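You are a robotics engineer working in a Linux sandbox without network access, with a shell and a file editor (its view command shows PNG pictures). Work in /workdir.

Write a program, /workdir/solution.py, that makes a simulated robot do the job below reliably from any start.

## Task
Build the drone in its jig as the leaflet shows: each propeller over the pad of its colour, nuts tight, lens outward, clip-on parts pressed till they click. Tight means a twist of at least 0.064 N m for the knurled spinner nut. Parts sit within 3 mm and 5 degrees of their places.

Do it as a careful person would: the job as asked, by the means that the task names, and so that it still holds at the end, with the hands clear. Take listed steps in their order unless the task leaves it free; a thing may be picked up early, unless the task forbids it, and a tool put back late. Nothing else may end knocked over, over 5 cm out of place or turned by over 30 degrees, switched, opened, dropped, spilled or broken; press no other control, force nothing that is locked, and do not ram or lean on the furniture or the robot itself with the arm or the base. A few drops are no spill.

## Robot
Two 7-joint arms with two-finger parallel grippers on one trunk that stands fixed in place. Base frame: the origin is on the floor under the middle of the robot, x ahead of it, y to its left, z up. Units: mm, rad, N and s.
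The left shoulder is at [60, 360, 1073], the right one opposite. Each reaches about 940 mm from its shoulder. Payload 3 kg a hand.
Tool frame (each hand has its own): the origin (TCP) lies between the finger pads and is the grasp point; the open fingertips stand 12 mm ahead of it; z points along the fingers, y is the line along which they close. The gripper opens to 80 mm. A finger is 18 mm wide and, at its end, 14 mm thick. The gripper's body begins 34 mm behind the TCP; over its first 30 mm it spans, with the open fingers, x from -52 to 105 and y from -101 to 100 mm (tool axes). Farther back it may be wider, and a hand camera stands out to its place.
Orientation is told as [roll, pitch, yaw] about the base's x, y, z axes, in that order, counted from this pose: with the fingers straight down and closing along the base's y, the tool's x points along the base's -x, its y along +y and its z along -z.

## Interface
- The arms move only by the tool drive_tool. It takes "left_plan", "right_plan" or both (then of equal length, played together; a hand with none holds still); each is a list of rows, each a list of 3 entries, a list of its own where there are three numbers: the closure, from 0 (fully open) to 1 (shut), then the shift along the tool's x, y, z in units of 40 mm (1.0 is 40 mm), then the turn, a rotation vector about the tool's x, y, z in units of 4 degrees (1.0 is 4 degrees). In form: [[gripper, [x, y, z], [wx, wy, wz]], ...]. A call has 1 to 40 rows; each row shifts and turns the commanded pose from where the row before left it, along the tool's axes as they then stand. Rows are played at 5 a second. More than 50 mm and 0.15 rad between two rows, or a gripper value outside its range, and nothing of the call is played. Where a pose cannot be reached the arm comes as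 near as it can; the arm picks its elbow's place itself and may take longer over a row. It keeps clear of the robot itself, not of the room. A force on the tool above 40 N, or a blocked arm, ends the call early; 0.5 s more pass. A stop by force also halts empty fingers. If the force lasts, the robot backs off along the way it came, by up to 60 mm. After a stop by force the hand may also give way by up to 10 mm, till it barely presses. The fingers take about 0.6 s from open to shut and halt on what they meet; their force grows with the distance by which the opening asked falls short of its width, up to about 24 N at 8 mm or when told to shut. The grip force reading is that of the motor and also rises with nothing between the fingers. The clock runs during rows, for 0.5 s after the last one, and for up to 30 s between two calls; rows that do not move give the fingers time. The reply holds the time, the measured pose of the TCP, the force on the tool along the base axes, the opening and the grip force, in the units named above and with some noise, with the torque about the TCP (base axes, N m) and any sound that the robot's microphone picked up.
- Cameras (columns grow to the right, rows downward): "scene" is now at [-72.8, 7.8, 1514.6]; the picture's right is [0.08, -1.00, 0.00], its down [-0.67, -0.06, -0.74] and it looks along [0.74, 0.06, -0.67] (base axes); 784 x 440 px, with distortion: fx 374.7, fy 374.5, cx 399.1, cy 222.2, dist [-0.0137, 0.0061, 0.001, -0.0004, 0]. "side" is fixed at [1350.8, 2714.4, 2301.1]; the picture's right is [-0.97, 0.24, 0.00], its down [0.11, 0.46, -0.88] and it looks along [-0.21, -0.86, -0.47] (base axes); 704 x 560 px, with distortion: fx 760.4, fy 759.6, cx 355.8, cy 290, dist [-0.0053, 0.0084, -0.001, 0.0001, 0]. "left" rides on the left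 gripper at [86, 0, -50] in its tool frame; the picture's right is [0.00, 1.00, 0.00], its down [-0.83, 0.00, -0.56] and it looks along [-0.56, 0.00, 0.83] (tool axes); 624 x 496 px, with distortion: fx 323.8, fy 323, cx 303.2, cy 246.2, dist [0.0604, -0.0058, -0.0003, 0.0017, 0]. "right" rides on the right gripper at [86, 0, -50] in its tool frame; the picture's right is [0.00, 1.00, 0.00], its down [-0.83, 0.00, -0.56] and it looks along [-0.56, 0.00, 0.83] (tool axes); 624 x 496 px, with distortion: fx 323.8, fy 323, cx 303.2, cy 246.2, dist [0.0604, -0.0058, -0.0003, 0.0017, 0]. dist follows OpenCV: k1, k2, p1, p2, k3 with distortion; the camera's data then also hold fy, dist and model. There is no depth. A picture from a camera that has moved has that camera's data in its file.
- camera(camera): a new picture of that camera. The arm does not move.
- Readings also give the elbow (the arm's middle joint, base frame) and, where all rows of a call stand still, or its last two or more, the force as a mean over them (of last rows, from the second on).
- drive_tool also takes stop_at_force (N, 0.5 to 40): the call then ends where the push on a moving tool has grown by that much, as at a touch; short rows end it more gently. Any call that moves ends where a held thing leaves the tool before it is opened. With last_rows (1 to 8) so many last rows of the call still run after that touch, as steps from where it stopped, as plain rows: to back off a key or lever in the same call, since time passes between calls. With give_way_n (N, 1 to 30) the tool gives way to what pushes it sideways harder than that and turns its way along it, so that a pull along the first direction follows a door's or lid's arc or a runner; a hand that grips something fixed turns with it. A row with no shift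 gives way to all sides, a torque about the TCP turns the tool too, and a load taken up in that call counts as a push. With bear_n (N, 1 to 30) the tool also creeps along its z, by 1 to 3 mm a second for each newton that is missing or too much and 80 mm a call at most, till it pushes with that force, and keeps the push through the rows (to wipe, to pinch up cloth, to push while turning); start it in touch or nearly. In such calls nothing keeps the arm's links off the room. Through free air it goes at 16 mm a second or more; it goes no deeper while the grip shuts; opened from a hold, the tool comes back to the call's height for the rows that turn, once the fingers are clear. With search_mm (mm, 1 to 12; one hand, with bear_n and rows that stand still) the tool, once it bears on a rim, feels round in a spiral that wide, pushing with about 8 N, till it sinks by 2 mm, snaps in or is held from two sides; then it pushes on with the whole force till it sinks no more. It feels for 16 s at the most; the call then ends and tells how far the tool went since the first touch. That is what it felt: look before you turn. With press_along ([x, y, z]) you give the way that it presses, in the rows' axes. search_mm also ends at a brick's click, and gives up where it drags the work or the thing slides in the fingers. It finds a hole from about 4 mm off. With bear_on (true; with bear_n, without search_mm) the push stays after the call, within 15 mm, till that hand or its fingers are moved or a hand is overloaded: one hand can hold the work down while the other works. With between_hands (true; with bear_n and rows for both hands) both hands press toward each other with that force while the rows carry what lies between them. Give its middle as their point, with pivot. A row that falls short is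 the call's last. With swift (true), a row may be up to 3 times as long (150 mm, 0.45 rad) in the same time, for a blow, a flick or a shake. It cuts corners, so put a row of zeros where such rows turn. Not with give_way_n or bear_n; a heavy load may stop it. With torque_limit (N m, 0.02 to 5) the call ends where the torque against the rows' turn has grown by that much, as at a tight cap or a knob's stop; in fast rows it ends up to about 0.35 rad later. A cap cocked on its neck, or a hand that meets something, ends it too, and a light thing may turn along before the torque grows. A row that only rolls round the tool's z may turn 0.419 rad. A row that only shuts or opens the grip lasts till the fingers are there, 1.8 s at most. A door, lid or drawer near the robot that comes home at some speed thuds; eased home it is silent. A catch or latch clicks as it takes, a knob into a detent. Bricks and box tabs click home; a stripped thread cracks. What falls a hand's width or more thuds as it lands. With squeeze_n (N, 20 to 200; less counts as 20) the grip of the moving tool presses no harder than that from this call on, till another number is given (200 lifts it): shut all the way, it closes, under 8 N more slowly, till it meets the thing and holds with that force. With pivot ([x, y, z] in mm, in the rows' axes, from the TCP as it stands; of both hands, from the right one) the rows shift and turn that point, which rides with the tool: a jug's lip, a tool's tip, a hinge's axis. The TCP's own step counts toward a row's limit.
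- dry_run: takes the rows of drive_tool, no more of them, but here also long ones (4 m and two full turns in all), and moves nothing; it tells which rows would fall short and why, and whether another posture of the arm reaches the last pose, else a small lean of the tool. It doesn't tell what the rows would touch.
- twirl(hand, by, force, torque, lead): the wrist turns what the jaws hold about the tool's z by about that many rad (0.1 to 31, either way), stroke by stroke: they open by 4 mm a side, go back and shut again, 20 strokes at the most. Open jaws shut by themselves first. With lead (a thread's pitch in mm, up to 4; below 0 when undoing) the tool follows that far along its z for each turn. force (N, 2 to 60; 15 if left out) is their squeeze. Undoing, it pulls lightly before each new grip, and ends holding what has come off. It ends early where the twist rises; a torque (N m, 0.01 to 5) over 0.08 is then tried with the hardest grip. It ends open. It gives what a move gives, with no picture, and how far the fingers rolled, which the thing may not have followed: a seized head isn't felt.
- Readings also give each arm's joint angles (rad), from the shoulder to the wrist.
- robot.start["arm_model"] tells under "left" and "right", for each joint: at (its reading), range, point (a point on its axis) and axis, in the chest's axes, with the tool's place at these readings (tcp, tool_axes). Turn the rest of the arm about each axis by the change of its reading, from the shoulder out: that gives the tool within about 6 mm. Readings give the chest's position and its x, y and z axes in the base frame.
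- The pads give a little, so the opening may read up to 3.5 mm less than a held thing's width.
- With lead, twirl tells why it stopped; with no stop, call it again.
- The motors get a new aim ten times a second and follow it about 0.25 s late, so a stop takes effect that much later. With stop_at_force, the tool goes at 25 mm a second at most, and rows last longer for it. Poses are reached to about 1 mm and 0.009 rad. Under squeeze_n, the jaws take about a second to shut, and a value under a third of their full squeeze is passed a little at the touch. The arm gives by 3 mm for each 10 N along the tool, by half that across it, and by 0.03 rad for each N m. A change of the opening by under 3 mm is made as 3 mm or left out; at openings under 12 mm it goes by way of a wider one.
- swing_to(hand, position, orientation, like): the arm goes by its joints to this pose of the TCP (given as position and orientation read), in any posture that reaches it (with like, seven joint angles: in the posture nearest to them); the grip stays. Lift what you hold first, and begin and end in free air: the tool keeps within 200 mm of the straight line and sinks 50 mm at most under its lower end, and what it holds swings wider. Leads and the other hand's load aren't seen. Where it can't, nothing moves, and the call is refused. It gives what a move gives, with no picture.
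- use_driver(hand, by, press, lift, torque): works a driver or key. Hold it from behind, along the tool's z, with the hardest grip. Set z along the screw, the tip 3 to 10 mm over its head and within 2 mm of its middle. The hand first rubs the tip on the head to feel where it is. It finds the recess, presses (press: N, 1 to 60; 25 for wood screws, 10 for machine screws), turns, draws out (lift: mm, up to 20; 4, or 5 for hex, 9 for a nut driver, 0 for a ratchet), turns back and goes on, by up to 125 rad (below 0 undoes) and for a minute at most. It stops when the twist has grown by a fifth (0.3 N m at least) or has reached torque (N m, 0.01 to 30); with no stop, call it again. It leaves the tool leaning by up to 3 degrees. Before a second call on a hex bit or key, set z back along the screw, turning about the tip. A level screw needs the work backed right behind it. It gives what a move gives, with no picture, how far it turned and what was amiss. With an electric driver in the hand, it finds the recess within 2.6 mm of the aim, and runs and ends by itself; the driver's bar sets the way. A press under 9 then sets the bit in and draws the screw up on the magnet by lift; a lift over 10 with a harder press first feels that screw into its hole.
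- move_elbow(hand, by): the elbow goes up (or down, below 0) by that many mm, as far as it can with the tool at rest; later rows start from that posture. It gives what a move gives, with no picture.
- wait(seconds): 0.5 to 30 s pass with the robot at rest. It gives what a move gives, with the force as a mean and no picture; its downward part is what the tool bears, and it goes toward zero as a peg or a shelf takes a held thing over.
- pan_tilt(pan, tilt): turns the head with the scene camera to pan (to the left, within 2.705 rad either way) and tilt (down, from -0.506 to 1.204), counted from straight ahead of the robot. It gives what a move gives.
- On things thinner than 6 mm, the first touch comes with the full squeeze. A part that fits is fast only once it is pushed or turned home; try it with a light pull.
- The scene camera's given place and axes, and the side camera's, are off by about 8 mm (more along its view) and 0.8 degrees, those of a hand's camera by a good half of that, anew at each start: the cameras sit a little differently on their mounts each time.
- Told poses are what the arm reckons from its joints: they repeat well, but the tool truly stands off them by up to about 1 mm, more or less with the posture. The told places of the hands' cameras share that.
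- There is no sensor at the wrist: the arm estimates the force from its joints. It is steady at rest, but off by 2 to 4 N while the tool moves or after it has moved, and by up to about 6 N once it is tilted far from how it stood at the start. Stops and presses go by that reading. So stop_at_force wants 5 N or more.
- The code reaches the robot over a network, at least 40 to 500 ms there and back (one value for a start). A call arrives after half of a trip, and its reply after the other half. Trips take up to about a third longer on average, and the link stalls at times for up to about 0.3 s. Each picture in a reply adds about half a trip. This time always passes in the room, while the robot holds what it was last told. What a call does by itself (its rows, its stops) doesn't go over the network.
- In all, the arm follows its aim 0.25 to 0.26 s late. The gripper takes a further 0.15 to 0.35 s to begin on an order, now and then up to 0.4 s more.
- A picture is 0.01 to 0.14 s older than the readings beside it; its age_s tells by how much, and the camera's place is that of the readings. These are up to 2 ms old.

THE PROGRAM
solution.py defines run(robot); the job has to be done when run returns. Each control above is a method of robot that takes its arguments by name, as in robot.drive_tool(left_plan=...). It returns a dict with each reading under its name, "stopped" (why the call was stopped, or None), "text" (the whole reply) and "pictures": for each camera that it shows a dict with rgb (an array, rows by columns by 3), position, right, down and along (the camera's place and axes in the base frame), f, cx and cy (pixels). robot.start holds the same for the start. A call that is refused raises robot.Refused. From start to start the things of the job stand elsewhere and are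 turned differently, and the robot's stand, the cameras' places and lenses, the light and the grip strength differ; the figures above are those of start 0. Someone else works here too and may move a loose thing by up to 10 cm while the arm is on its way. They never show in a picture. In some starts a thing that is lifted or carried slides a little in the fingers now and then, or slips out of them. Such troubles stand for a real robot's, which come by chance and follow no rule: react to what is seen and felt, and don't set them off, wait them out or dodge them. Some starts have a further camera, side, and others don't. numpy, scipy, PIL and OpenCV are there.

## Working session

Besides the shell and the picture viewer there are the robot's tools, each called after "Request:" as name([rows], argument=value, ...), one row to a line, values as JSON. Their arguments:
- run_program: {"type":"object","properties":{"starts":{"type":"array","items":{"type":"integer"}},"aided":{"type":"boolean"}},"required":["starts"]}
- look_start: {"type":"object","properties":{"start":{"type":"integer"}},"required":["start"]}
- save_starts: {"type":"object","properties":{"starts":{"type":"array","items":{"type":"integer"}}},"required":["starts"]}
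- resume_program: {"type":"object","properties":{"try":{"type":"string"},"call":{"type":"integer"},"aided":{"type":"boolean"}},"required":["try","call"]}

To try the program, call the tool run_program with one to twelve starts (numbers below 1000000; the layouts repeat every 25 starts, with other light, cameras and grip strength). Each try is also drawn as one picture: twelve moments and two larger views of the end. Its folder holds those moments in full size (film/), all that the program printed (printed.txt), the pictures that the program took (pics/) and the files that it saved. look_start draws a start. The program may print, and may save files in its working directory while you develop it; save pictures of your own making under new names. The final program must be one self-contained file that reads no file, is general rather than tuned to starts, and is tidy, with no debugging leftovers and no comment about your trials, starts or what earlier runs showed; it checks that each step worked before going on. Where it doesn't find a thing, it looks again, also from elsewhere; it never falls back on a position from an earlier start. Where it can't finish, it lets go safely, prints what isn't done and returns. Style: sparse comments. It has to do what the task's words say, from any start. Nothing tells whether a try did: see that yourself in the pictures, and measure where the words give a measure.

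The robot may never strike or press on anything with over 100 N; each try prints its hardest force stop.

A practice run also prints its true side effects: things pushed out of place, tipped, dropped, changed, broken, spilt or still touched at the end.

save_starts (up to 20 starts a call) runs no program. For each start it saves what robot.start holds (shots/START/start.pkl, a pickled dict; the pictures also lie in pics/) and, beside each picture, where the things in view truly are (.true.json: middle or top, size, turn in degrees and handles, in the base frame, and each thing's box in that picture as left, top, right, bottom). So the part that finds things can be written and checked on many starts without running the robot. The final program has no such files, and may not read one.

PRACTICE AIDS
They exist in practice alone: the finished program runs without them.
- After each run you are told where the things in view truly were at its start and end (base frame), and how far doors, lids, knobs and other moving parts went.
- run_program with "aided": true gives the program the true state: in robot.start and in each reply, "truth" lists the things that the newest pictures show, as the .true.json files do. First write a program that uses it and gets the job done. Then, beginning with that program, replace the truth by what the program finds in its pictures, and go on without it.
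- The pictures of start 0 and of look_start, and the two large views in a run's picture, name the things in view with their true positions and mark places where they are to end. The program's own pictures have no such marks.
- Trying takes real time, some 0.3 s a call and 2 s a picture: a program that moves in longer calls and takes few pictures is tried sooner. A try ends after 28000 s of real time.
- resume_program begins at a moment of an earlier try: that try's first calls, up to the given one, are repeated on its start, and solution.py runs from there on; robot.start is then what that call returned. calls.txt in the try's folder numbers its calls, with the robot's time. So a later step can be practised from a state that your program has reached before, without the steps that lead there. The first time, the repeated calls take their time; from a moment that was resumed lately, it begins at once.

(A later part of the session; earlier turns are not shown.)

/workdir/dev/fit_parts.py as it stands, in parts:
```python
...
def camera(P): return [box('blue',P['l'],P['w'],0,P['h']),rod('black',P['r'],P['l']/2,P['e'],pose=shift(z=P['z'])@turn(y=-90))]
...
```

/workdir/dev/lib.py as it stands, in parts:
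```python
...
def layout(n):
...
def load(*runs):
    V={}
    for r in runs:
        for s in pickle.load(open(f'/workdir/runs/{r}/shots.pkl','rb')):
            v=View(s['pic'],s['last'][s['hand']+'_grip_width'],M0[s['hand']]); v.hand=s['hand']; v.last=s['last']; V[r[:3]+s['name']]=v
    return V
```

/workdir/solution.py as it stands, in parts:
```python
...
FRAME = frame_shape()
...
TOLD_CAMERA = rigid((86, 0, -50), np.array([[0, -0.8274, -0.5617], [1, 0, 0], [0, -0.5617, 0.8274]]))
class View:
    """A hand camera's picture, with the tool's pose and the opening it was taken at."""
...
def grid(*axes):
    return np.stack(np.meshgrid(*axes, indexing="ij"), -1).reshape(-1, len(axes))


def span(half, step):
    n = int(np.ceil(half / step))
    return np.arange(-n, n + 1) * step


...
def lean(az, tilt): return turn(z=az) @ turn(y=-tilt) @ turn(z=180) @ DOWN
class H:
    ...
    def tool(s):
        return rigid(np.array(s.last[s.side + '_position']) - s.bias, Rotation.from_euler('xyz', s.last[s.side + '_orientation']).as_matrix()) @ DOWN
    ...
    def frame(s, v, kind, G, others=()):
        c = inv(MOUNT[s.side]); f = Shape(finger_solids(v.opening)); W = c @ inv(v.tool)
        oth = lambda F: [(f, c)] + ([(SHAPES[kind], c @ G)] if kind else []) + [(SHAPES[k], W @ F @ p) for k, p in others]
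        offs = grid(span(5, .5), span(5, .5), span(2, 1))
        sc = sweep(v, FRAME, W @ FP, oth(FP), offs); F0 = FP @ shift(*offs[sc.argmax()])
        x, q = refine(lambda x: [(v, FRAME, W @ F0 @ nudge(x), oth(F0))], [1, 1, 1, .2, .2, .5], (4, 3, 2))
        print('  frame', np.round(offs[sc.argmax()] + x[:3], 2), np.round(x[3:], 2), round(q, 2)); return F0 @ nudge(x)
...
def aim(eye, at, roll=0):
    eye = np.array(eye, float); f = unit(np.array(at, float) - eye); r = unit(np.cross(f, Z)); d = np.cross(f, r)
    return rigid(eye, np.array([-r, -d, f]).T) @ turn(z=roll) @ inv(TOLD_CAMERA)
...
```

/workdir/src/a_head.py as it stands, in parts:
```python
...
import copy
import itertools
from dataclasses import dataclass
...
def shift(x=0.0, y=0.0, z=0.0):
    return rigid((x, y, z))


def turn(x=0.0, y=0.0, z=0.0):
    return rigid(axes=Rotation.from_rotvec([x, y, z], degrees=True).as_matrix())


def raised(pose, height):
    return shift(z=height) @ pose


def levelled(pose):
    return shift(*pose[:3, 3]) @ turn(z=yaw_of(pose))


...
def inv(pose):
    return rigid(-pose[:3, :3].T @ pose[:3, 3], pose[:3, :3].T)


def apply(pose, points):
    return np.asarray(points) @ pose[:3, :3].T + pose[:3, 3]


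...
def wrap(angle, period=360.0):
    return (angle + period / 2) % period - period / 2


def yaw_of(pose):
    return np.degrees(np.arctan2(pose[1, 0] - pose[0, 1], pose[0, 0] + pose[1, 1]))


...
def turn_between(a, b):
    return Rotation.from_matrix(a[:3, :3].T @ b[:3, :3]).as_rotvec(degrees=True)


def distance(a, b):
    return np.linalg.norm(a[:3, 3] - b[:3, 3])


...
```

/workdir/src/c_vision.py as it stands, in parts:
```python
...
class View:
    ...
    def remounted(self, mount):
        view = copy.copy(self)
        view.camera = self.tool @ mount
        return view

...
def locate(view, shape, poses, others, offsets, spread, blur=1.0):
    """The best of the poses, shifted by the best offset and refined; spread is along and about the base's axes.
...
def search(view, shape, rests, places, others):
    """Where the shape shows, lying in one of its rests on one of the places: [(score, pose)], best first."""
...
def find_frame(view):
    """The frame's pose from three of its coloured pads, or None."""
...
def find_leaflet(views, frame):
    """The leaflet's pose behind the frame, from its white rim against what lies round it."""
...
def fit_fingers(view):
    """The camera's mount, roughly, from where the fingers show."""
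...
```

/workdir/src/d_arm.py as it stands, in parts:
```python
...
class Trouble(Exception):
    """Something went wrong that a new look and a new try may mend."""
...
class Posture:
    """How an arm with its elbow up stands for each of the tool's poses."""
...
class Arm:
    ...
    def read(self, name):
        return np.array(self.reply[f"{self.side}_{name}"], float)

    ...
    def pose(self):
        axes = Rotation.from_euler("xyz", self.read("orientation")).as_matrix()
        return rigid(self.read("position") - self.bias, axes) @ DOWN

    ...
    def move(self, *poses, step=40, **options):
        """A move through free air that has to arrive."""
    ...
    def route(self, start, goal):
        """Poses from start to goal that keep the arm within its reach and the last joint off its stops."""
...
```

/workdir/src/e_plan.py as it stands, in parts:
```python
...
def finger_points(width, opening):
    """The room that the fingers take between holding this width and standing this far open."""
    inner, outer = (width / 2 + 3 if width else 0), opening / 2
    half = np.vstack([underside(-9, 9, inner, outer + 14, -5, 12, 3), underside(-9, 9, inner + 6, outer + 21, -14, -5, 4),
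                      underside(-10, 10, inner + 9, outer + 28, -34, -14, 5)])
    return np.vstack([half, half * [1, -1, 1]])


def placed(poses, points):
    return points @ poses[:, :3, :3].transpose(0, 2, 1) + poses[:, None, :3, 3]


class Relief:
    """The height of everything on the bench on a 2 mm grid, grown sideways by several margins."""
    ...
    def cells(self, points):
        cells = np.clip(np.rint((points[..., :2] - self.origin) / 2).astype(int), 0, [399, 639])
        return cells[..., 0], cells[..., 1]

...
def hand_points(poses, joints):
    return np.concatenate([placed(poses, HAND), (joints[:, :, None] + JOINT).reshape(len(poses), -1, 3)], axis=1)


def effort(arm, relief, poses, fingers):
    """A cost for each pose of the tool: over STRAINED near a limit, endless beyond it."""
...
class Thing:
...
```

```bash
cd /workdir && head -c 7000 runs/008_start0/printed.txt; echo ......; head -c 4000 runs/012_start0/printed.txt
```

```text
start p [704.8  64.7 803.6]  F [-6.9, -4.0, 16.2] T [-0.15, 0.2, -0.2] w 18.5 24.3 q7 -2.335  {'arm_model': {'left': {'at': [0.22585, 0.24138, 0.07522, 1.70693, -0.01798, 1.19311, 0.30578], 'range': [[-2.86234, 2.86234], [-1.72788, 1.72788], [-2.86234, 2.86234], [0.10472, 3.03687], [-2.86234, 2.86234], [-0.57596, 3.12414], [-3.64774, 2.07694]], 'point': [[60.0, 360.0, 0.0], [60.0, 360.0, 0.0], [133.6, 343.1, 306.8], [210.1, 319.2, 287.2], [580.0, 204.0, 222.6], [580.0, 204.0, 222.6], [664.0, 177.3, 115.7]], 'axis': [[0.0, 0.0, -1.0], [0.224, 0.9746, 0.0], [-0.233, 0.0535, -0.971], [0.2944, 0.9555, -0.0179], [-0.8867, 0.2801, 0.3679], [0.3007, 0.9537, -0.0013], [-0.0004, 0.0015, 1.0]], 'slides': [False, False, False, False, False, False, False], 'tcp': [664.0, 177.2, 15.7], 'tool_axes': [[-1.0, -0.0003, -0.0004], [-0.0003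, 1.0, -0.0015], [0.0004, -0.0015, -1.0]]}, 'right': {'at': [0.09774, -0.22881, 0.122, 2.39634, 0.03281, 0.97285, 0.19844], 'range': [[-2.86234, 2.86234], [-1.72788, 1.72788], [-2.86234, 2.86234], [0.10472, 3.03687], [-2.86234, 2.86234], [-0.57596, 3.12414], [-3.64774, 2.07694]], 'point': [[60.0, -360.0, 0.0], [60.0, -360.0, 0.0], [-11.3, -367.0, 307.8], [67.1, -349.2, 326.3], [423.2, -275.0, 178.3], [423.2, -275.0, 178.3], [509.5, -257.8, 71.3]], 'axis': [[0.0, 0.0, 1.0], [-0.0976, 0.9952, 0.0], [-0.2257, -0.0221, 0.9739], [-0.2148, 0.9763, -0.0276], [0.8103, 0.1624, -0.563], [-0.1968, 0.9804, -0.0005], [-0.0001, -0.0005, -1.0]], 'slides': [False, False, False, False, False, False, False], 'tcp': [509.5, -257.8, -28.7], 'tool_axes': [[-1.0, 0.0002, 0.0001], [0.0002, 1.0, -0.0005], [-0.0001, -0.0005, -1.0]]}}}
  press p [704.4  64.3 802.8] e [-0.4 -0.4 -0.8] [-0.1  0.3  0.1] F [-7.3, -4.5, 16.4] T [-0.29, -0.02, -0.18] w 18.5 23.9 q7 -2.33  {'heard': 'snap'}
  press p [704.4  64.3 802.8] e [-0.4 -0.4 -0.8] [-0.1  0.3  0.1] F [-8.6, -5.3, 18.5] T [-0.29, -0.01, -0.2] w 18.5 24.2 q7 -2.33  
  press p [704.4  64.3 802.8] e [-0.4 -0.4 -0.8] [-0.1  0.3  0.1] F [-9.4, -5.8, 20.1] T [-0.31, 0.03, -0.2] w 18.5 24.0 q7 -2.33  
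  press p [704.4  64.3 802.8] e [-0.4 -0.4 -0.8] [-0.1  0.3  0.1] F [-10.1, -6.4, 21.9] T [-0.33, 0.05, -0.21] w 18.5 24.1 q7 -2.33  
  press p [704.4  64.3 802.8] e [-0.4 -0.4 -0.8] [-0.1  0.3  0.1] F [-11.1, -7.0, 23.5] T [-0.33, 0.05, -0.2] w 18.5 24.1 q7 -2.33  
  press p [704.4  64.3 802.8] e [-0.4 -0.4 -0.8] [-0.1  0.3  0.1] F [-11.7, -7.6, 25.3] T [-0.34, 0.06, -0.2] w 18.5 23.9 q7 -2.33  
  press p [704.4  64.3 802.8] e [-0.4 -0.4 -0.8] [-0.1  0.3  0.1] F [-12.6, -8.1, 26.7] T [-0.32, 0.11, -0.18] w 18.5 24.2 q7 -2.33  
  press p [704.4  64.3 802.8] e [-0.4 -0.4 -0.8] [-0.1  0.3  0.1] F [-13.3, -8.6, 28.6] T [-0.31, 0.11, -0.21] w 18.5 24.3 q7 -2.33  
  press p [704.6  64.3 802.3] e [-0.2 -0.4 -1.3] [-0.   0.4  0.2] F [-13.3, -9.1, 29.3] T [-0.13, 0.14, -0.17] w 18.6 24.3 q7 -2.328  
  press p [704.9  64.4 801.7] e [ 0.1 -0.3 -1.9] [-0.   0.4  0.2] F [-10.9, -8.3, 28.9] T [-0.16, 0.14, -0.14] w 18.5 24.1 q7 -2.328  
  press p [705.   64.3 801.1] e [ 0.2 -0.4 -2.5] [0.1 0.5 0.2] F [-11.4, -8.9, 30.3] T [-0.11, 0.12, -0.19] w 18.9 23.5 q7 -2.328  
  press p [705.5  64.2 800.2] e [ 0.7 -0.5 -3.4] [0.1 0.5 0.2] F [-11.2, -8.7, 30.4] T [-0.1, 0.13, -0.19] w 18.9 24.1 q7 -2.328  
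  press p [705.6  64.2 799.7] e [ 0.8 -0.5 -3.9] [-0.   0.5  0.2] F [-12.3, -9.4, 32.1] T [-0.12, 0.14, -0.21] w 18.5 23.3 q7 -2.328  
  press p [705.6  64.2 799.7] e [ 0.8 -0.5 -3.9] [-0.   0.5  0.2] F [-12.2, -9.3, 32.3] T [-0.13, 0.15, -0.23] w 18.5 24.0 q7 -2.33  
ow a turn about the tool's z of: [4.887, -1.396] | chest position: [-1.1, -0.3, 1073.2] | chest axes: [[1.0, 0.0, 0.0011], [0.0, 1.0, 0.0003], [-0.0011, -0.0003, 1.0]] | head pan, tilt: [0.086, 0.731]
ease p [705.6  64.2 799.7] e [ 0.  0. -8.] [ 0.  -0.1  0. ] F [-6.6, -5.1, 19.1] T [-0.04, -0.05, -0.22] w 18.5 24.0 q7 -2.328  
open p [705.6  64.  799.7]  F [-0.8, 0.9, -1.1] T [-0.02, -0.06, -0.32] w 40.6 0.0 q7 -2.327  
over p [ 895.6 -114.8  886.3] e [-0.4  1.   0.7] [ 0.1 -0.3 -0.2] F [-2.2, 1.8, 0.0] T [-0.01, -0.14, -0.43] w 24.4 0.1 q7 -3.056  
at p [ 896.4 -116.5  796.2] e [ 0.4 -0.7  0.6] [ 0.1 -0.   0.1] F [-2.2, 0.3, 0.6] T [0.01, -0.01, -0.35] w 24.4 0.0 q7 -3.081  
shut p [ 896.3 -116.   796.1]  F [-2.6, -0.6, 2.0] T [0.09, -0.15, -0.55] w 4.8 23.8 q7 -3.081  
up p [ 895.6 -115.4  894.9] e [-0.7  0.6 -1.2] [ 0.1 -0.1  0. ] F [-2.4, 0.6, -1.8] T [0.04, -0.04, -0.64] w 4.8 24.4 q7 -3.051  
hover p [754.   63.7 859.4] e [0.1 1.3 0.7] [-0.1  0.   0.2] F [-1.8, 0.2, 0.2] T [0.12, 0.12, -0.35] w 4.8 23.8 q7 -2.337  
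  inhand [-0.15 -0.2  -0.29  0.01  0.03 -0.39] 0.85
  frame [-0.08  1.    0.27] [-0.06  0.13 -0.01] 0.83
aim p [754.6  62.7 854.6] e [ 0.5 -0.8  0.3] [-0.   0.  -0.1] F [-2.3, -0.9, 0.2] T [0.2, -0.07, -0.39] w 4.8 24.0 q7 -2.351  
down p [754.   64.  831.9] e [-0.1  0.5  2.1] [ 0.1  0.1 -0.1] F [-1.8, -0.4, 5.0] T [0.01, -0.16, -0.49] w 4.8 24.0 q7 -2.33  
  press p [754.3  64.1 831.9] e [0.2 0.6 2.1] [ 0.1  0.3 -0.1] F [-3.0, -0.8, 7.2] T [-0.05, -0.15, -0.49] w 4.8 23.5 q7 -2.328  
  press p [754.2  64.1 831.8] e [0.1 0.6 2. ] [ 0.1  0.3 -0.1] F [-2.7, -0.9, 9.9] T [-0.07, -0.17, -0.48] w 4.8 24.1 q7 -2.325  
  press p [754.2  64.1 831.8] e [0.1 0.6 2. ] [ 0.1  0.4 -0.1] F [-3.1, -1.3, 12.7] T [-0.1, -0.17, -0.48] w 4.8 24.0 q7 -2.323  
  press p [754.4  64.2 831.7] e [0.3 0.7 1.9] [ 0.1  0.5 -0.1] F [-3.6, -1.9, 15.5] T [-0.09, -0.11, -0.49] w 4.8 24.1 q7 -2.323  
  press p [754.8  64.3 831.6] e [0.7 0.8 1.8] [-0.   0.5 -0.1] F [-4.1, -2.2, 18.3] T [-0.18, -0.14, -0.5] w 4.8 23.7 q7 -2.321  
  press p [754.3  63.4 830.4] e [ 0.2 -0.1  0.6] [ 0.1  0.6 -0.1] F [-5.9, -3.6, 19.9] T [-0.03, -0.17, -0.47] w 4.8 24.0 q7 -2.318  {'heard': 'snap'}
  press p [754.3  63.4 830.4] e [ 0.2 -0.1  0.6] [ 0.   0.6 -0. ] F [-7.1, -4.7, 23.0] T [-0.07, -0.15, -0.47] w 4.8 24.5 q7 -2.318  
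  press p [754.3  63.4 830.4] e [ 0.2 -0.1  0.6] [ 0.   0.7 -0. ] F [-7.9, -5.2, 26.1] T [-0.1, -0.11, -0.49] w 4.8 23.9 q7 -2.316  
  press p [754.3  63.4 830.4] e [ 0.2 -0.1  0.6] [ 0.   0.7 -0. ] F [-9.4, -6.3, 28.9] T [-0.09, -0.12, -0.49] w 4.8 24.5 q7 -2.316  
  press p [754.3  63.4 830.4] e [ 0.2 -0.1  0.6] [ 0.   0.8 -0. ] F [-10.4, -7.1, 32.0] T [-0.11, -0.08, -0.51] w 4.8 23.9 q7 -2.314  
  press p [754.3  63.4 830.4] e [ 0.2 -0.1  0.6] [ 0.2  0.9 -0. ] F [-11.6, -8.0, 34.9] T [-0.13, -0.1, -0.49] w 4.8 24.2 q7 -2.313  
open p [754.   63.5 830.2]  F [-1.9, 0.4, 0.8] T [0.1, -0.08, -0.43] w 23.8 0.1 q7 -2.309  
over p [ 883.2 -194.9  873.2] e [ 0.2 -0.1  1.6] [-0.1 -0.3 -0.1] F [-2.3, 1.6, -0.2] T [0.04, -0.23, -0.19] w 49.8 0.1 q7 -2.772  
at p [ 883.3 -194.9  781.8] e [ 0.3 -0.1  0.2] [-0.2  0.3 -0.1] F [-2.3, 0.3, -1.2] T [0.22, -0.25, -0.42] w 49.8 0.0 q7 -2.749  
shut p [ 883.1 -194.6  781. ]  F [-2.6, 0.2, -0.9] T [0.16, -0.24, -0.39] w 33.5 23.7 q7 -2.747  
up p [ 882.5 -195.7  880.6] e [-0.6 -1.1 -0.4] [ 0.1 -0.1 -0. ] F [-1.9, -0.4, -1.4] T [0.14, -0.13, -0.32] w 33.5 23.6 q7 -2.763  
hover ......
{'stopped': None, 'text': 'every row is in reach', 'every row is in reach': '', 'pictures': {}}
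{'stopped': None, 'text': 'right hand would fall short: row 2 (row 2: the arm is stretched; short by 384.0 mm and 0.0 rad; no clear posture reaches the last pose from here)', 'right hand would fall short': 'row 2 (row 2: the arm is stretched; short by 384.0 mm and 0.0 rad; no clear posture reaches the last pose from here)', 'pictures': {}}
{'stopped': None, 'text': 'right hand would fall short: row 1, 2 (row 1: joint 7 at its end (1 is at the shoulder); short by 0.0 mm and 0.646 rad; another posture of the arm reaches the last pose)', 'right hand would fall short': 'row 1, 2 (row 1: joint 7 at its end (1 is at the shoulder); short by 0.0 mm and 0.646 rad; another posture of the arm reaches the last pose)', 'pictures': {}}
over p [ 768.2 -265.2  852.7] e [ 0.2 -0.2 -0.5] [-0.3 -0.3 -0. ] F [-0.1, -0.8, 0.6] T [0.01, -0.08, -0.17] w 43.9 0.0 q7 -2.777  
at p [ 768.8 -265.2  763.3] e [ 0.8 -0.2  0.1] [0.1 0.2 0.2] F [-0.3, 0.2, -1.6] T [-0.02, -0.03, -0.26] w 43.9 0.0 q7 -2.724  
shut p [ 768.4 -264.8  762.9]  F [-0.6, -0.2, -0.6] T [-0.11, 0.14, -0.32] w 25.2 24.4 q7 -2.73  
up p [ 767.8 -264.5  862.9] e [-0.6  0.3  0. ] [-0.1 -0.1  0. ] F [-0.2, -0.7, -1.1] T [0.12, -0.16, -0.33] w 25.2 24.4 q7 -2.784  
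hover p [753.7  63.2 844.1] e [-0.2  0.9  0.9] [ 0.3 -0.4 -0.3] F [-0.5, 1.3, 1.3] T [-0.08, 0.13, -0.31] w 25.2 24.3 q7 -2.854  
  inhand [-0.49 -0.1   0.13  0.01  0.1   0.01] 0.67
  frame [ 0.06  0.67 -0.36] [ 0.04  0.08 -0.08] 0.79
aim p [754.3  63.2 837.6] e [-0.1 -0.1 -0.1] [-0.  -0.1 -0.1] F [-1.4, 1.7, 0.1] T [-0.17, 0.06, -0.36] w 25.2 24.1 q7 -2.84  
down p [754.3  62.9 830.9] e [-0.1 -0.4  1.2] [0.3 0.2 0.6] F [-0.7, 0.3, 2.1] T [-0.05, -0.2, -0.34] w 25.2 23.7 q7 -2.831  
  press p [754.4  63.1 830.8] e [-0.  -0.2  1.1] [0.2 0.3 0.6] F [-1.3, 0.3, 4.9] T [-0.05, -0.17, -0.33] w 25.2 24.4 q7 -2.833  
  press p [754.8  63.5 830.8] e [0.4 0.2 1.1] [0.2 0.3 0.6] F [-1.9, -0.5, 7.7] T [-0.05, -0.15, -0.35] w 25.2 23.8 q7 -2.833  
  press p [754.9  63.5 830.8] e [0.5 0.2 1.1] [0.2 0.3 0.6] F [-4.5, -1.9, 11.4] T [-0.08, -0.14, -0.36] w 25.2 24.2 q7 -2.833  
  press p [754.9  63.5 830.7] e [0.5 0.2 1. ] [0.3 0.6 0.6] F [-1.9, -0.1, 13.2] T [0.03, -0.14, -0.34] w 25.2 24.2 q7 -2.831  
  press p [754.9  63.4 831.2] e [0.6 0.1 1.5] [0.3 0.6 0.6] F [-3.2, -1.3, 16.4] T [0.04, -0.11, -0.36] w 25.2 23.7 q7 -2.829  
  press p [755.   63.4 831. ] e [0.7 0.1 1.3] [0.3 0.6 0.6] F [-4.9, -2.0, 19.4] T [0.02, -0.13, -0.35] w 25.2 23.6 q7 -2.829  
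  press p [755.2  63.6 830. ] e [0.9 0.3 0.3] [0.3 0.7 0.6] F [-4.6, -1.5, 20.0] T [-0.12, -0.19, -0.39] w 25.4 23.7 q7 -2.829  {'heard': 'snap'}
open p [754.5  63.4 828.6]  F [0.4, 0.8, -0.8] T [-0.14, -0.03, -0.25] w 44.3 0.3 q7 -2.827  
  frame [-0.28  0.45 -0.05] [ 0.01  0.04 -0.07] 0.81
over p [ 887.3 -258.   901.8] e [ 0.  -0.7 -0.4] [ 0.3 -0.   0. ] F [-3.1, 0.3, -1.3] T [0.16, -0.06, -0.52] w 34.3 0.0 q7 -2.426  
at p [ 887.6 -256.5  812.4] e [0.3 0.8 0.2] [-0.1 -0.  -0. ] F [-3.4, -0.1, 0.9] T [0.28, 0.07, -0.55] w 34.3 0.0 q7 -2.306  
shut p [ 887.3 -256.3  812.4]  F [-3.2, 0.1, 1.0] T [0.28, 0.06, -0.54] w 15.0 23.6 q7 -2.306  
up p [ 886.9 -256.4  912.5] e [-0.4 -0.1  0.1] [ 0.1 -0.  -0. ] F [-3.5, 0.0, -1.4] T [-0.01, -0.19, -0.64] w 15.0 24.7 q7 -2.412  
hover p [866.2  62.1 862.4] e [-0.3 -0.1  1.2] [ 0.2 -0.   0.2] F [-3.4, 1.5, -0.6] T [0.05, -0.26, -0.63] w 15.0 23.9 q7 -2.775  
  inhand [-0.07 -0.33  0.06 -0.37 -0.3  -0.  ] 0.59
  frame [-0.03  0.52  0.44] [-0.05  0.03 -0.18] 0.91
aim p [867.   63.2 856.9] e [0.1 0.7 0.3] [ 0.1  0.3 -0.2] F [-5.2, 1.7, -0.5] T [0.1, -0.37, -0.69] w 15.0 24.0 q7 -2.798  
down p [867.5  61.8 847.8] e [ 0.6 -0.7  1.2] [-0.1 -0.1  0.4] F [-3.5, 0.7, 4.3] T [-0.09, 0.07, -0.64] w 15.0 24.1 q7 -2.815  
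  press p [867.8  61.8 847.5] e [ 0.9 -0.7  0.9] [-0.1 -0.1  0.4] F [-4.1, 0.5, 6.8] T [0.05, 0.33, -0.61] w 15.0 23.7 q7 -2.826  
  press p [867.7  61.7 
```

```bash
cd /workdir && export OMP_NUM_THREADS=1 && python3 -c "
exec(open('dev/lib.py').read())
lay=pickle.load(open('dev/lay.pkl','rb'))
D=collections.defaultdict(list)
for n in range(25):
    F=lay[n][0]
    for k,P in layout(n): D[k].append(np.r_[apply(inv(F),P[:3,3]),wrap(yaw_of(P),90)])
for k,v in D.items(): v=np.array(v); print(k,len(v),v.min(0),v.max(0))
print(np.array([np.r_[lay[n][0][:3,3],yaw_of(lay[n][0])] for n in range(25)]))
for n in range(0,25,3):
    s=pickle.load(open(f'shots/{n}/start.pkl','rb')); print(n,s['left_position'],s['left_orientation'],s['right_position'],s['right_orientation'],list(s['pictures']))
"; cat dev/mk.sh; sed -n 1,60p dev/v2.py
```

```text
motor 100 [-180.59 -286.86  -33.7   -10.  ] [  -9.78 -161.68  -33.7     8.  ]
orange propeller 50 [-166.16  260.74  -25.7   -16.  ] [126.13 353.08 -25.7    9.  ]
teal propeller 50 [-96.16 269.69 -25.7  -16.  ] [ 56.14 346.57 -25.7    9.  ]
power board 25 [ -40.59 -220.95  -33.7   -10.  ] [  62.35 -163.05  -33.7     8.  ]
flight board 25 [ -39.85 -295.95  -33.7   -10.  ] [  65.21 -238.05  -33.7     8.  ]
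nut 100 [-162.48  162.84  -33.7   -16.  ] [123.17 251.14 -33.7    9.  ]
nose camera 25 [-174.41 -356.83  -33.7   -10.  ] [ -68.27 -296.77  -33.7     8.  ]
canopy 25 [  44.4  -226.13  -33.7   -10.  ] [ 147.35 -167.28  -33.7     8.  ]
battery 25 [  45.15 -301.94  -33.7   -10.  ] [ 150.28 -245.35  -33.7     8.  ]
antenna 25 [  20.93 -363.92  -33.7   -10.  ] [ 127.26 -307.6   -33.7     8.  ]
puck 25 [ -98.45 -358.43  -33.7   -10.  ] [   7.82 -298.94  -33.7     8.  ]
[[769.97  60.76 782.     0.15]
 [768.22  63.14 782.     0.18]
 [772.03  62.96 782.     0.79]
 [767.87  57.66 782.    -0.62]
 [768.54  62.76 782.    -0.37]
 [769.62  62.78 782.     0.26]
 [768.76  63.15 782.     0.15]
 [767.48  65.19 782.     0.2 ]
 [769.19  62.7  782.     0.11]
 [767.84  62.92 782.     0.52]
 [770.39  60.79 782.    -0.11]
 [770.26  63.44 782.     0.11]
 [767.3   64.83 782.     0.02]
 [769.02  61.96 782.     0.2 ]
 [769.57  60.64 782.    -0.23]
 [768.27  62.13 782.     0.07]
 [769.38  61.76 782.    -0.04]
 [768.89  62.4  782.    -0.2 ]
 [763.13  61.85 782.    -0.04]
 [769.14  62.35 782.     0.1 ]
 [768.04  61.26 782.    -0.51]
 [767.51  60.89 782.    -0.25]
 [769.53  59.96 782.     0.17]
 [766.43  61.3  782.    -0.41]
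 [768.11  62.61 782.    -0.25]]
0 [664.1, 176.9, 1088.7] [-0.002, 0.0, 0.0] [509.3, -258.2, 1044.3] [0.0, 0.0, 0.0] ['scene', 'right', 'left', 'side']
3 [628.8, 262.9, 1098.9] [0.0, 0.0, -0.002] [487.9, -255.5, 1092.2] [0.0, 0.0, -0.002] ['scene', 'right', 'left', 'side']
6 [596.3, 271.7, 1058.9] [0.0, 0.0, 0.0] [570.5, -247.7, 1053.7] [0.0, 0.0, 0.002] ['scene', 'right', 'left', 'side']
9 [577.9, 160.9, 1095.7] [0.0, 0.0, 0.0] [555.5, -320.0, 1097.1] [0.0, 0.0, 0.0] ['scene', 'right', 'left', 'side']
12 [503.2, 228.8, 1050.1] [0.0, 0.0, 0.0] [506.8, -224.2, 1080.8] [0.0, 0.0, 0.0] ['scene', 'right', 'left', 'side']
15 [643.9, 218.5, 1025.6] [0.0, 0.0, 0.0] [575.8, -352.9, 1103.5] [0.0, 0.0, 0.0] ['scene', 'right', 'left', 'side']
18 [523.5, 217.4, 1059.3] [0.0, 0.0, -0.002] [583.9, -315.5, 1092.9] [0.0, 0.0, -0.002] ['scene', 'right', 'left', 'side']
21 [507.0, 175.6, 1079.8] [0.0, 0.0, -0.002] [535.2, -249.6, 1048.7] [0.0, 0.0, 0.0] ['scene', 'right', 'left', 'side']
24 [500.0, 216.2, 1056.7] [0.0, 0.002, -0.002] [585.4, -332.1, 1033.0] [0.0, 0.0, 0.0] ['scene', 'right', 'left']
#!/bin/bash
cd /workdir; cat src/[abc]_*.py dev/xlib.py dev/$1.py > solution.py
exec(open('dev/lib.py').read())
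lay=pickle.load(open('dev/lay.pkl','rb'))
PER={'power board':(90,10),'flight board':(90,10),'canopy':(90,10),'battery':(180,8),'nose camera':(360,15),'orange propeller':(180,5),'teal propeller':(180,5)}
T=collections.defaultdict(list);Fa=collections.defaultdict(list);tm=collections.Counter()
for n in range(int(sys.argv[1]),25,int(sys.argv[2])):
    s=pickle.load(open(f'shots/{n}/start.pkl','rb')); F,L=lay[n]; tr=layout(n)
    for h in ('left','right'):
        v=View(s['pictures'][h],80,TOLD_CAMERA); v=v.remounted(fit_fingers(v))
        Fh=find_frame(v); Fh=F if Fh is None else Fh
        for k,sh in SHAPES.items():
            if (h=='left')!=(k=='nut' or 'prop' in k): continue
            per,st=PER.get(k,(1,1)); rests=[turn(z=a) for a in np.arange(0,per,st)]
            places=apply(shift(*Fh[:3,3]),grid(span(250,2.5),span(480,2.5),[MAT+(7.8 if 'prop' in k else 0)]))
            t=time.time(); found=search(v,sh,rests,places,[(FRAME,Fh),(LEAFLET,L)]); tm[k]+=time.time()-t
            for kk,P in tr:
                if kk!=k: continue
                m=[(sc,p) for sc,p in found if np.linalg.norm((p-P)[:2,3])<14]
                T[k].append(m[0][0] if m else 0)
                if not m or m[0][0]<.25: print(n,k,P[:3,3],'missed',[(round(sc,2),p[:3,3]) for sc,p in found[:2]],v.sees(P[None,:3,3]+8*Z,[]))
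            fa=[(sc,p) for sc,p in found if all(np.linalg.norm((p-P)[:2,3])>=14 for kk,P in tr if kk==k)]
            Fa[k].append(fa[0][0] if fa else 0)
            if fa and fa[0][0]>.3: print(n,k,'false',round(fa[0][0],2),fa[0][1][:3,3])
for k in T: print(f'{k:18s} true',np.percentile(T[k],[0,10,50,100]),'false',np.percentile(Fa[k],[50,90,100]),round(tm[k]/len(Fa[k]),2))
```

```bash
cd /workdir && cat > src/f_bench.py <<'EOF'


# ---------------------------------------------------------------- the bench

MATS = [(-90, 265), (60, 265), (-90, -265), (60, -265)]
ELSEWHERE = [(-170, 0), (-180, 170), (-180, -170), (0, 150), (0, -150), (150, 0), (-180, 380), (-180, -380),
             (0, 410), (0, -410), (170, 330), (170, -330)]
SURE, LIKELY, FAINT = 0.4, 0.25, 0.14


def rests_of(part):
    step = np.clip(300 / part.shape.radius, 5, 15)
    return [turn(z=angle) for angle in np.arange(0, part.period or 1, step)]


class Bench:
    """What is known to stand on the bench, and moves and looks that keep clear of it."""

    def __init__(self, robot):
        self.arms = [Arm(robot, "left"), Arm(robot, "right")]
        self.frame = self.leaflet = None
        self.loose, self.mistaken, self.pins = [], [], []
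        self.built = {}

    def bodies(self, *without):
        """All that stands on the bench, less the given things and steps."""
        return ([(FRAME, self.frame), (JIG, self.frame), (LEAFLET, self.leaflet)] + [(PIN, pose) for pose in self.pins]
                + [(PARTS[step.kind].shape, self.frame @ pose) for step, pose in self.built.items() if step not in without]
                + [(thing.part.shape, thing.pose) for thing in self.loose if thing not in without])

    def relief(self, *without):
        return Relief(self.frame, self.bodies(*without))

    def other(self, arm):
        return self.arms[self.arms[0] is arm]

    def travel(self, arm, goal):
        """Up, across and down, as low as clears everything."""
        relief, points = self.relief(), finger_points(0, arm.width)
        if arm.load:
            points = np.vstack([points, apply(inv(arm.load.hold), arm.load.thing.part.shape.points[::3])])
        for height in self.frame[2, 3] + np.arange(0, 320, 12):
            poses = arm.route(*(raised(pose, max(height - pose[2, 3], 0)) for pose in (arm.aim, goal)))
            hand = hand_points(poses, Posture(arm.sign, poses).joints)
            if min(relief.gap(placed(poses, points), 12).min(), relief.gap(hand, 20).min()) > 12:
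                break
        arm.move(poses[0], *poses, poses[-1], goal)

    def park(self, arm):
        home = shift(430, 480 * arm.sign, 1020) @ lean(40 * arm.sign, 0)
        if distance(arm.aim, home) > 20:
            self.travel(arm, home)

    def look_at(self, arm, point, reach, azimuths=ROUND[::2]):
        """A picture with the point in its middle, this far from the camera."""
        ahead = apply(arm.mount, reach * Z)
        poses = np.array([shift(*point) @ lean(azimuth, tilt) @ shift(*-ahead) for azimuth in azimuths for tilt in TILTS[:6]])
        rolling = abs(Posture(arm.sign, poses).roll - Posture(arm.sign, arm.aim[None]).roll)
        cost = effort(arm, self.relief(), poses, finger_points(0, arm.width + 20)) + 0.02 * rolling
        if cost.min() > STRAINED:
            return None
        self.travel(arm, poses[cost.argmin()])
        return arm.look()

    def find_jig(self):
        """Finds the frame and the leaflet from high up, looking round if need be."""
        views = []
        for arm in self.arms:
            view = arm.look()
            arm.mount = fit_fingers(view)
            views.append(view.remounted(arm.mount))
        frames = [find_frame(view) for view in views]
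        for (x, y, azimuth), arm in itertools.product([(560, 160, 160), (420, 200, 180), (560, 300, 215)], self.arms):
            if any(frame is not None for frame in frames):
                break
            arm.move(*arm.route(arm.aim, shift(x, y * arm.sign, 1090) @ lean(azimuth * arm.sign, 0)))
            views.append(arm.look())
            frames.append(find_frame(views[-1]))
        self.frame = next((levelled(frame) for frame in frames if frame is not None), None)
        if self.frame is None:
            raise Trouble("the frame is nowhere to be seen")
        self.leaflet = find_leaflet(views, self.frame)
        if self.leaflet is None:
            self.leaflet = shift(z=1e4)

    def get_bearings(self):
        """Learns how each camera sits on its hand from views of the frame."""
        self.find_jig()
        for arm in reversed(self.arms):
            self.park(self.other(arm))
            views = [self.look_at(arm, self.frame[:3, 3], 230, [azimuth * arm.sign]) for azimuth in (-10, 50, 110, 170)]
            views = [view for view in views if view]
            self.frame, _ = locate(views[0], FRAME, [self.frame], [], grid(span(16, 2), span(16, 2), span(16, 4)),
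                                   [3, 3, 5, 0.1, 0.1, 2], 1.6)
            arm.mount, frame, share = calibrate(views, arm.mount, self.frame)
            if share < 0.4:
                raise Trouble(f"the {arm.side} camera's views of the frame do not agree")
            self.frame = levelled(frame)

    def missing(self):
        wanted = Counter(step.kind for step in STEPS if step not in self.built)
        wanted.subtract(thing.kind for thing in self.loose + [arm.load.thing for arm in self.arms if arm.load])
        return +wanted

    def candidates(self, view, kinds):
        """Things of these kinds that the picture may show where nothing is known to stand."""
        relief, found = self.relief(), []
        places = apply(shift(*self.frame[:3, 3]), grid(span(330, 2.5), span(560, 2.5), [MAT]))
        places = places[np.linalg.norm(places - view.camera[:3, 3], axis=1) < 330]
        places = places[relief.height(relief.cells(places), 4) < places[:, 2] - 1]
        for kind in kinds:
            part = PARTS[kind]
            found += [Thing(kind, pose, score) for score, pose
                      in search(view, part.shape, rests_of(part), places + part.pin * Z, self.bodies()) if score > FAINT]
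        return found

    def enlist(self, candidates, least):
        """Takes the best candidates for the parts that are missing."""
        for thing in sorted(candidates, key=lambda thing: -thing.score):
            rivals = self.loose + [other for other in self.mistaken if other.kind == thing.kind]
            if (thing.score > least and thing.kind in self.missing()
                    and all(np.linalg.norm((thing.pose - other.pose)[:2, 3]) > 20 for other in rivals)):
                self.loose.append(thing)

    def survey(self):
        """Looks round till every part that is still to be fitted has been found."""
        found = []
        for count, (x, y) in enumerate(MATS + ELSEWHERE, 1):
            if not self.missing():
                return
            arm = self.arms[y < 0]
            self.park(self.other(arm))
            view = self.look_at(arm, apply(self.frame, (x, y, MAT)), 240)
            if view:
                found += self.candidates(view, self.missing())
                self.enlist(found, SURE if count < len(MATS) else LIKELY)
        self.enlist(found, FAINT)
EOF
sed -i 's/^import itertools$/import itertools\nfrom collections import Counter/' src/a_head.py
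cat > dev/ex20.py <<'EOF'

import pickle, time
SHOTS = []
_look = Arm.look
def look(self):
    pic = self.robot.camera(camera=self.side)["pictures"][self.side]
    SHOTS.append(dict(side=self.side, pic=pic, width=self.width))
    view = View(pic, self.width, self.mount)
    change = self.pose[:3, 3] - view.tool[:3, 3]
    self.bias, self.aim = self.bias + change, shift(*-change) @ self.aim
    print('look', len(SHOTS) - 1, self.side, self.reply['clock'], view.tool[:3, 3].round(1), 'bias', self.bias.round(2), flush=True)
    return view
Arm.look = look
_cal = calibrate
def calibrate(views, mount, frame):
    m, f, s = _cal(views, mount, frame)
    d = inv(TOLD_CAMERA) @ m
    print('calibrate', len(views), 'start', (inv(TOLD_CAMERA) @ mount)[:3, 3].round(1), '->', d[:3, 3].round(2), turn_between(TOLD_CAMERA, m).round(2), f[:3, 3].round(2), round(yaw_of(f), 2), round(s, 2))
    return m, f, s
def run(robot):
    b = Bench(robot); t = time.time()
    try:
        b.get_bearings()
        for x, y in MATS:
            arm = b.arms[y < 0]
            b.park(b.other(arm))
            b.look_at(arm, apply(b.frame, (x, y, MAT)), 240)
    finally:
        print('real', time.time() - t, time.time())
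        pickle.dump(dict(shots=SHOTS, frame=b.frame, leaflet=b.leaflet, mounts={a.side: a.mount for a in b.arms}), open('shots.pkl', 'wb'))
EOF
cat src/*.py dev/ex20.py > solution.py; python3 -m py_compile solution.py
```

```text
(no output)
```

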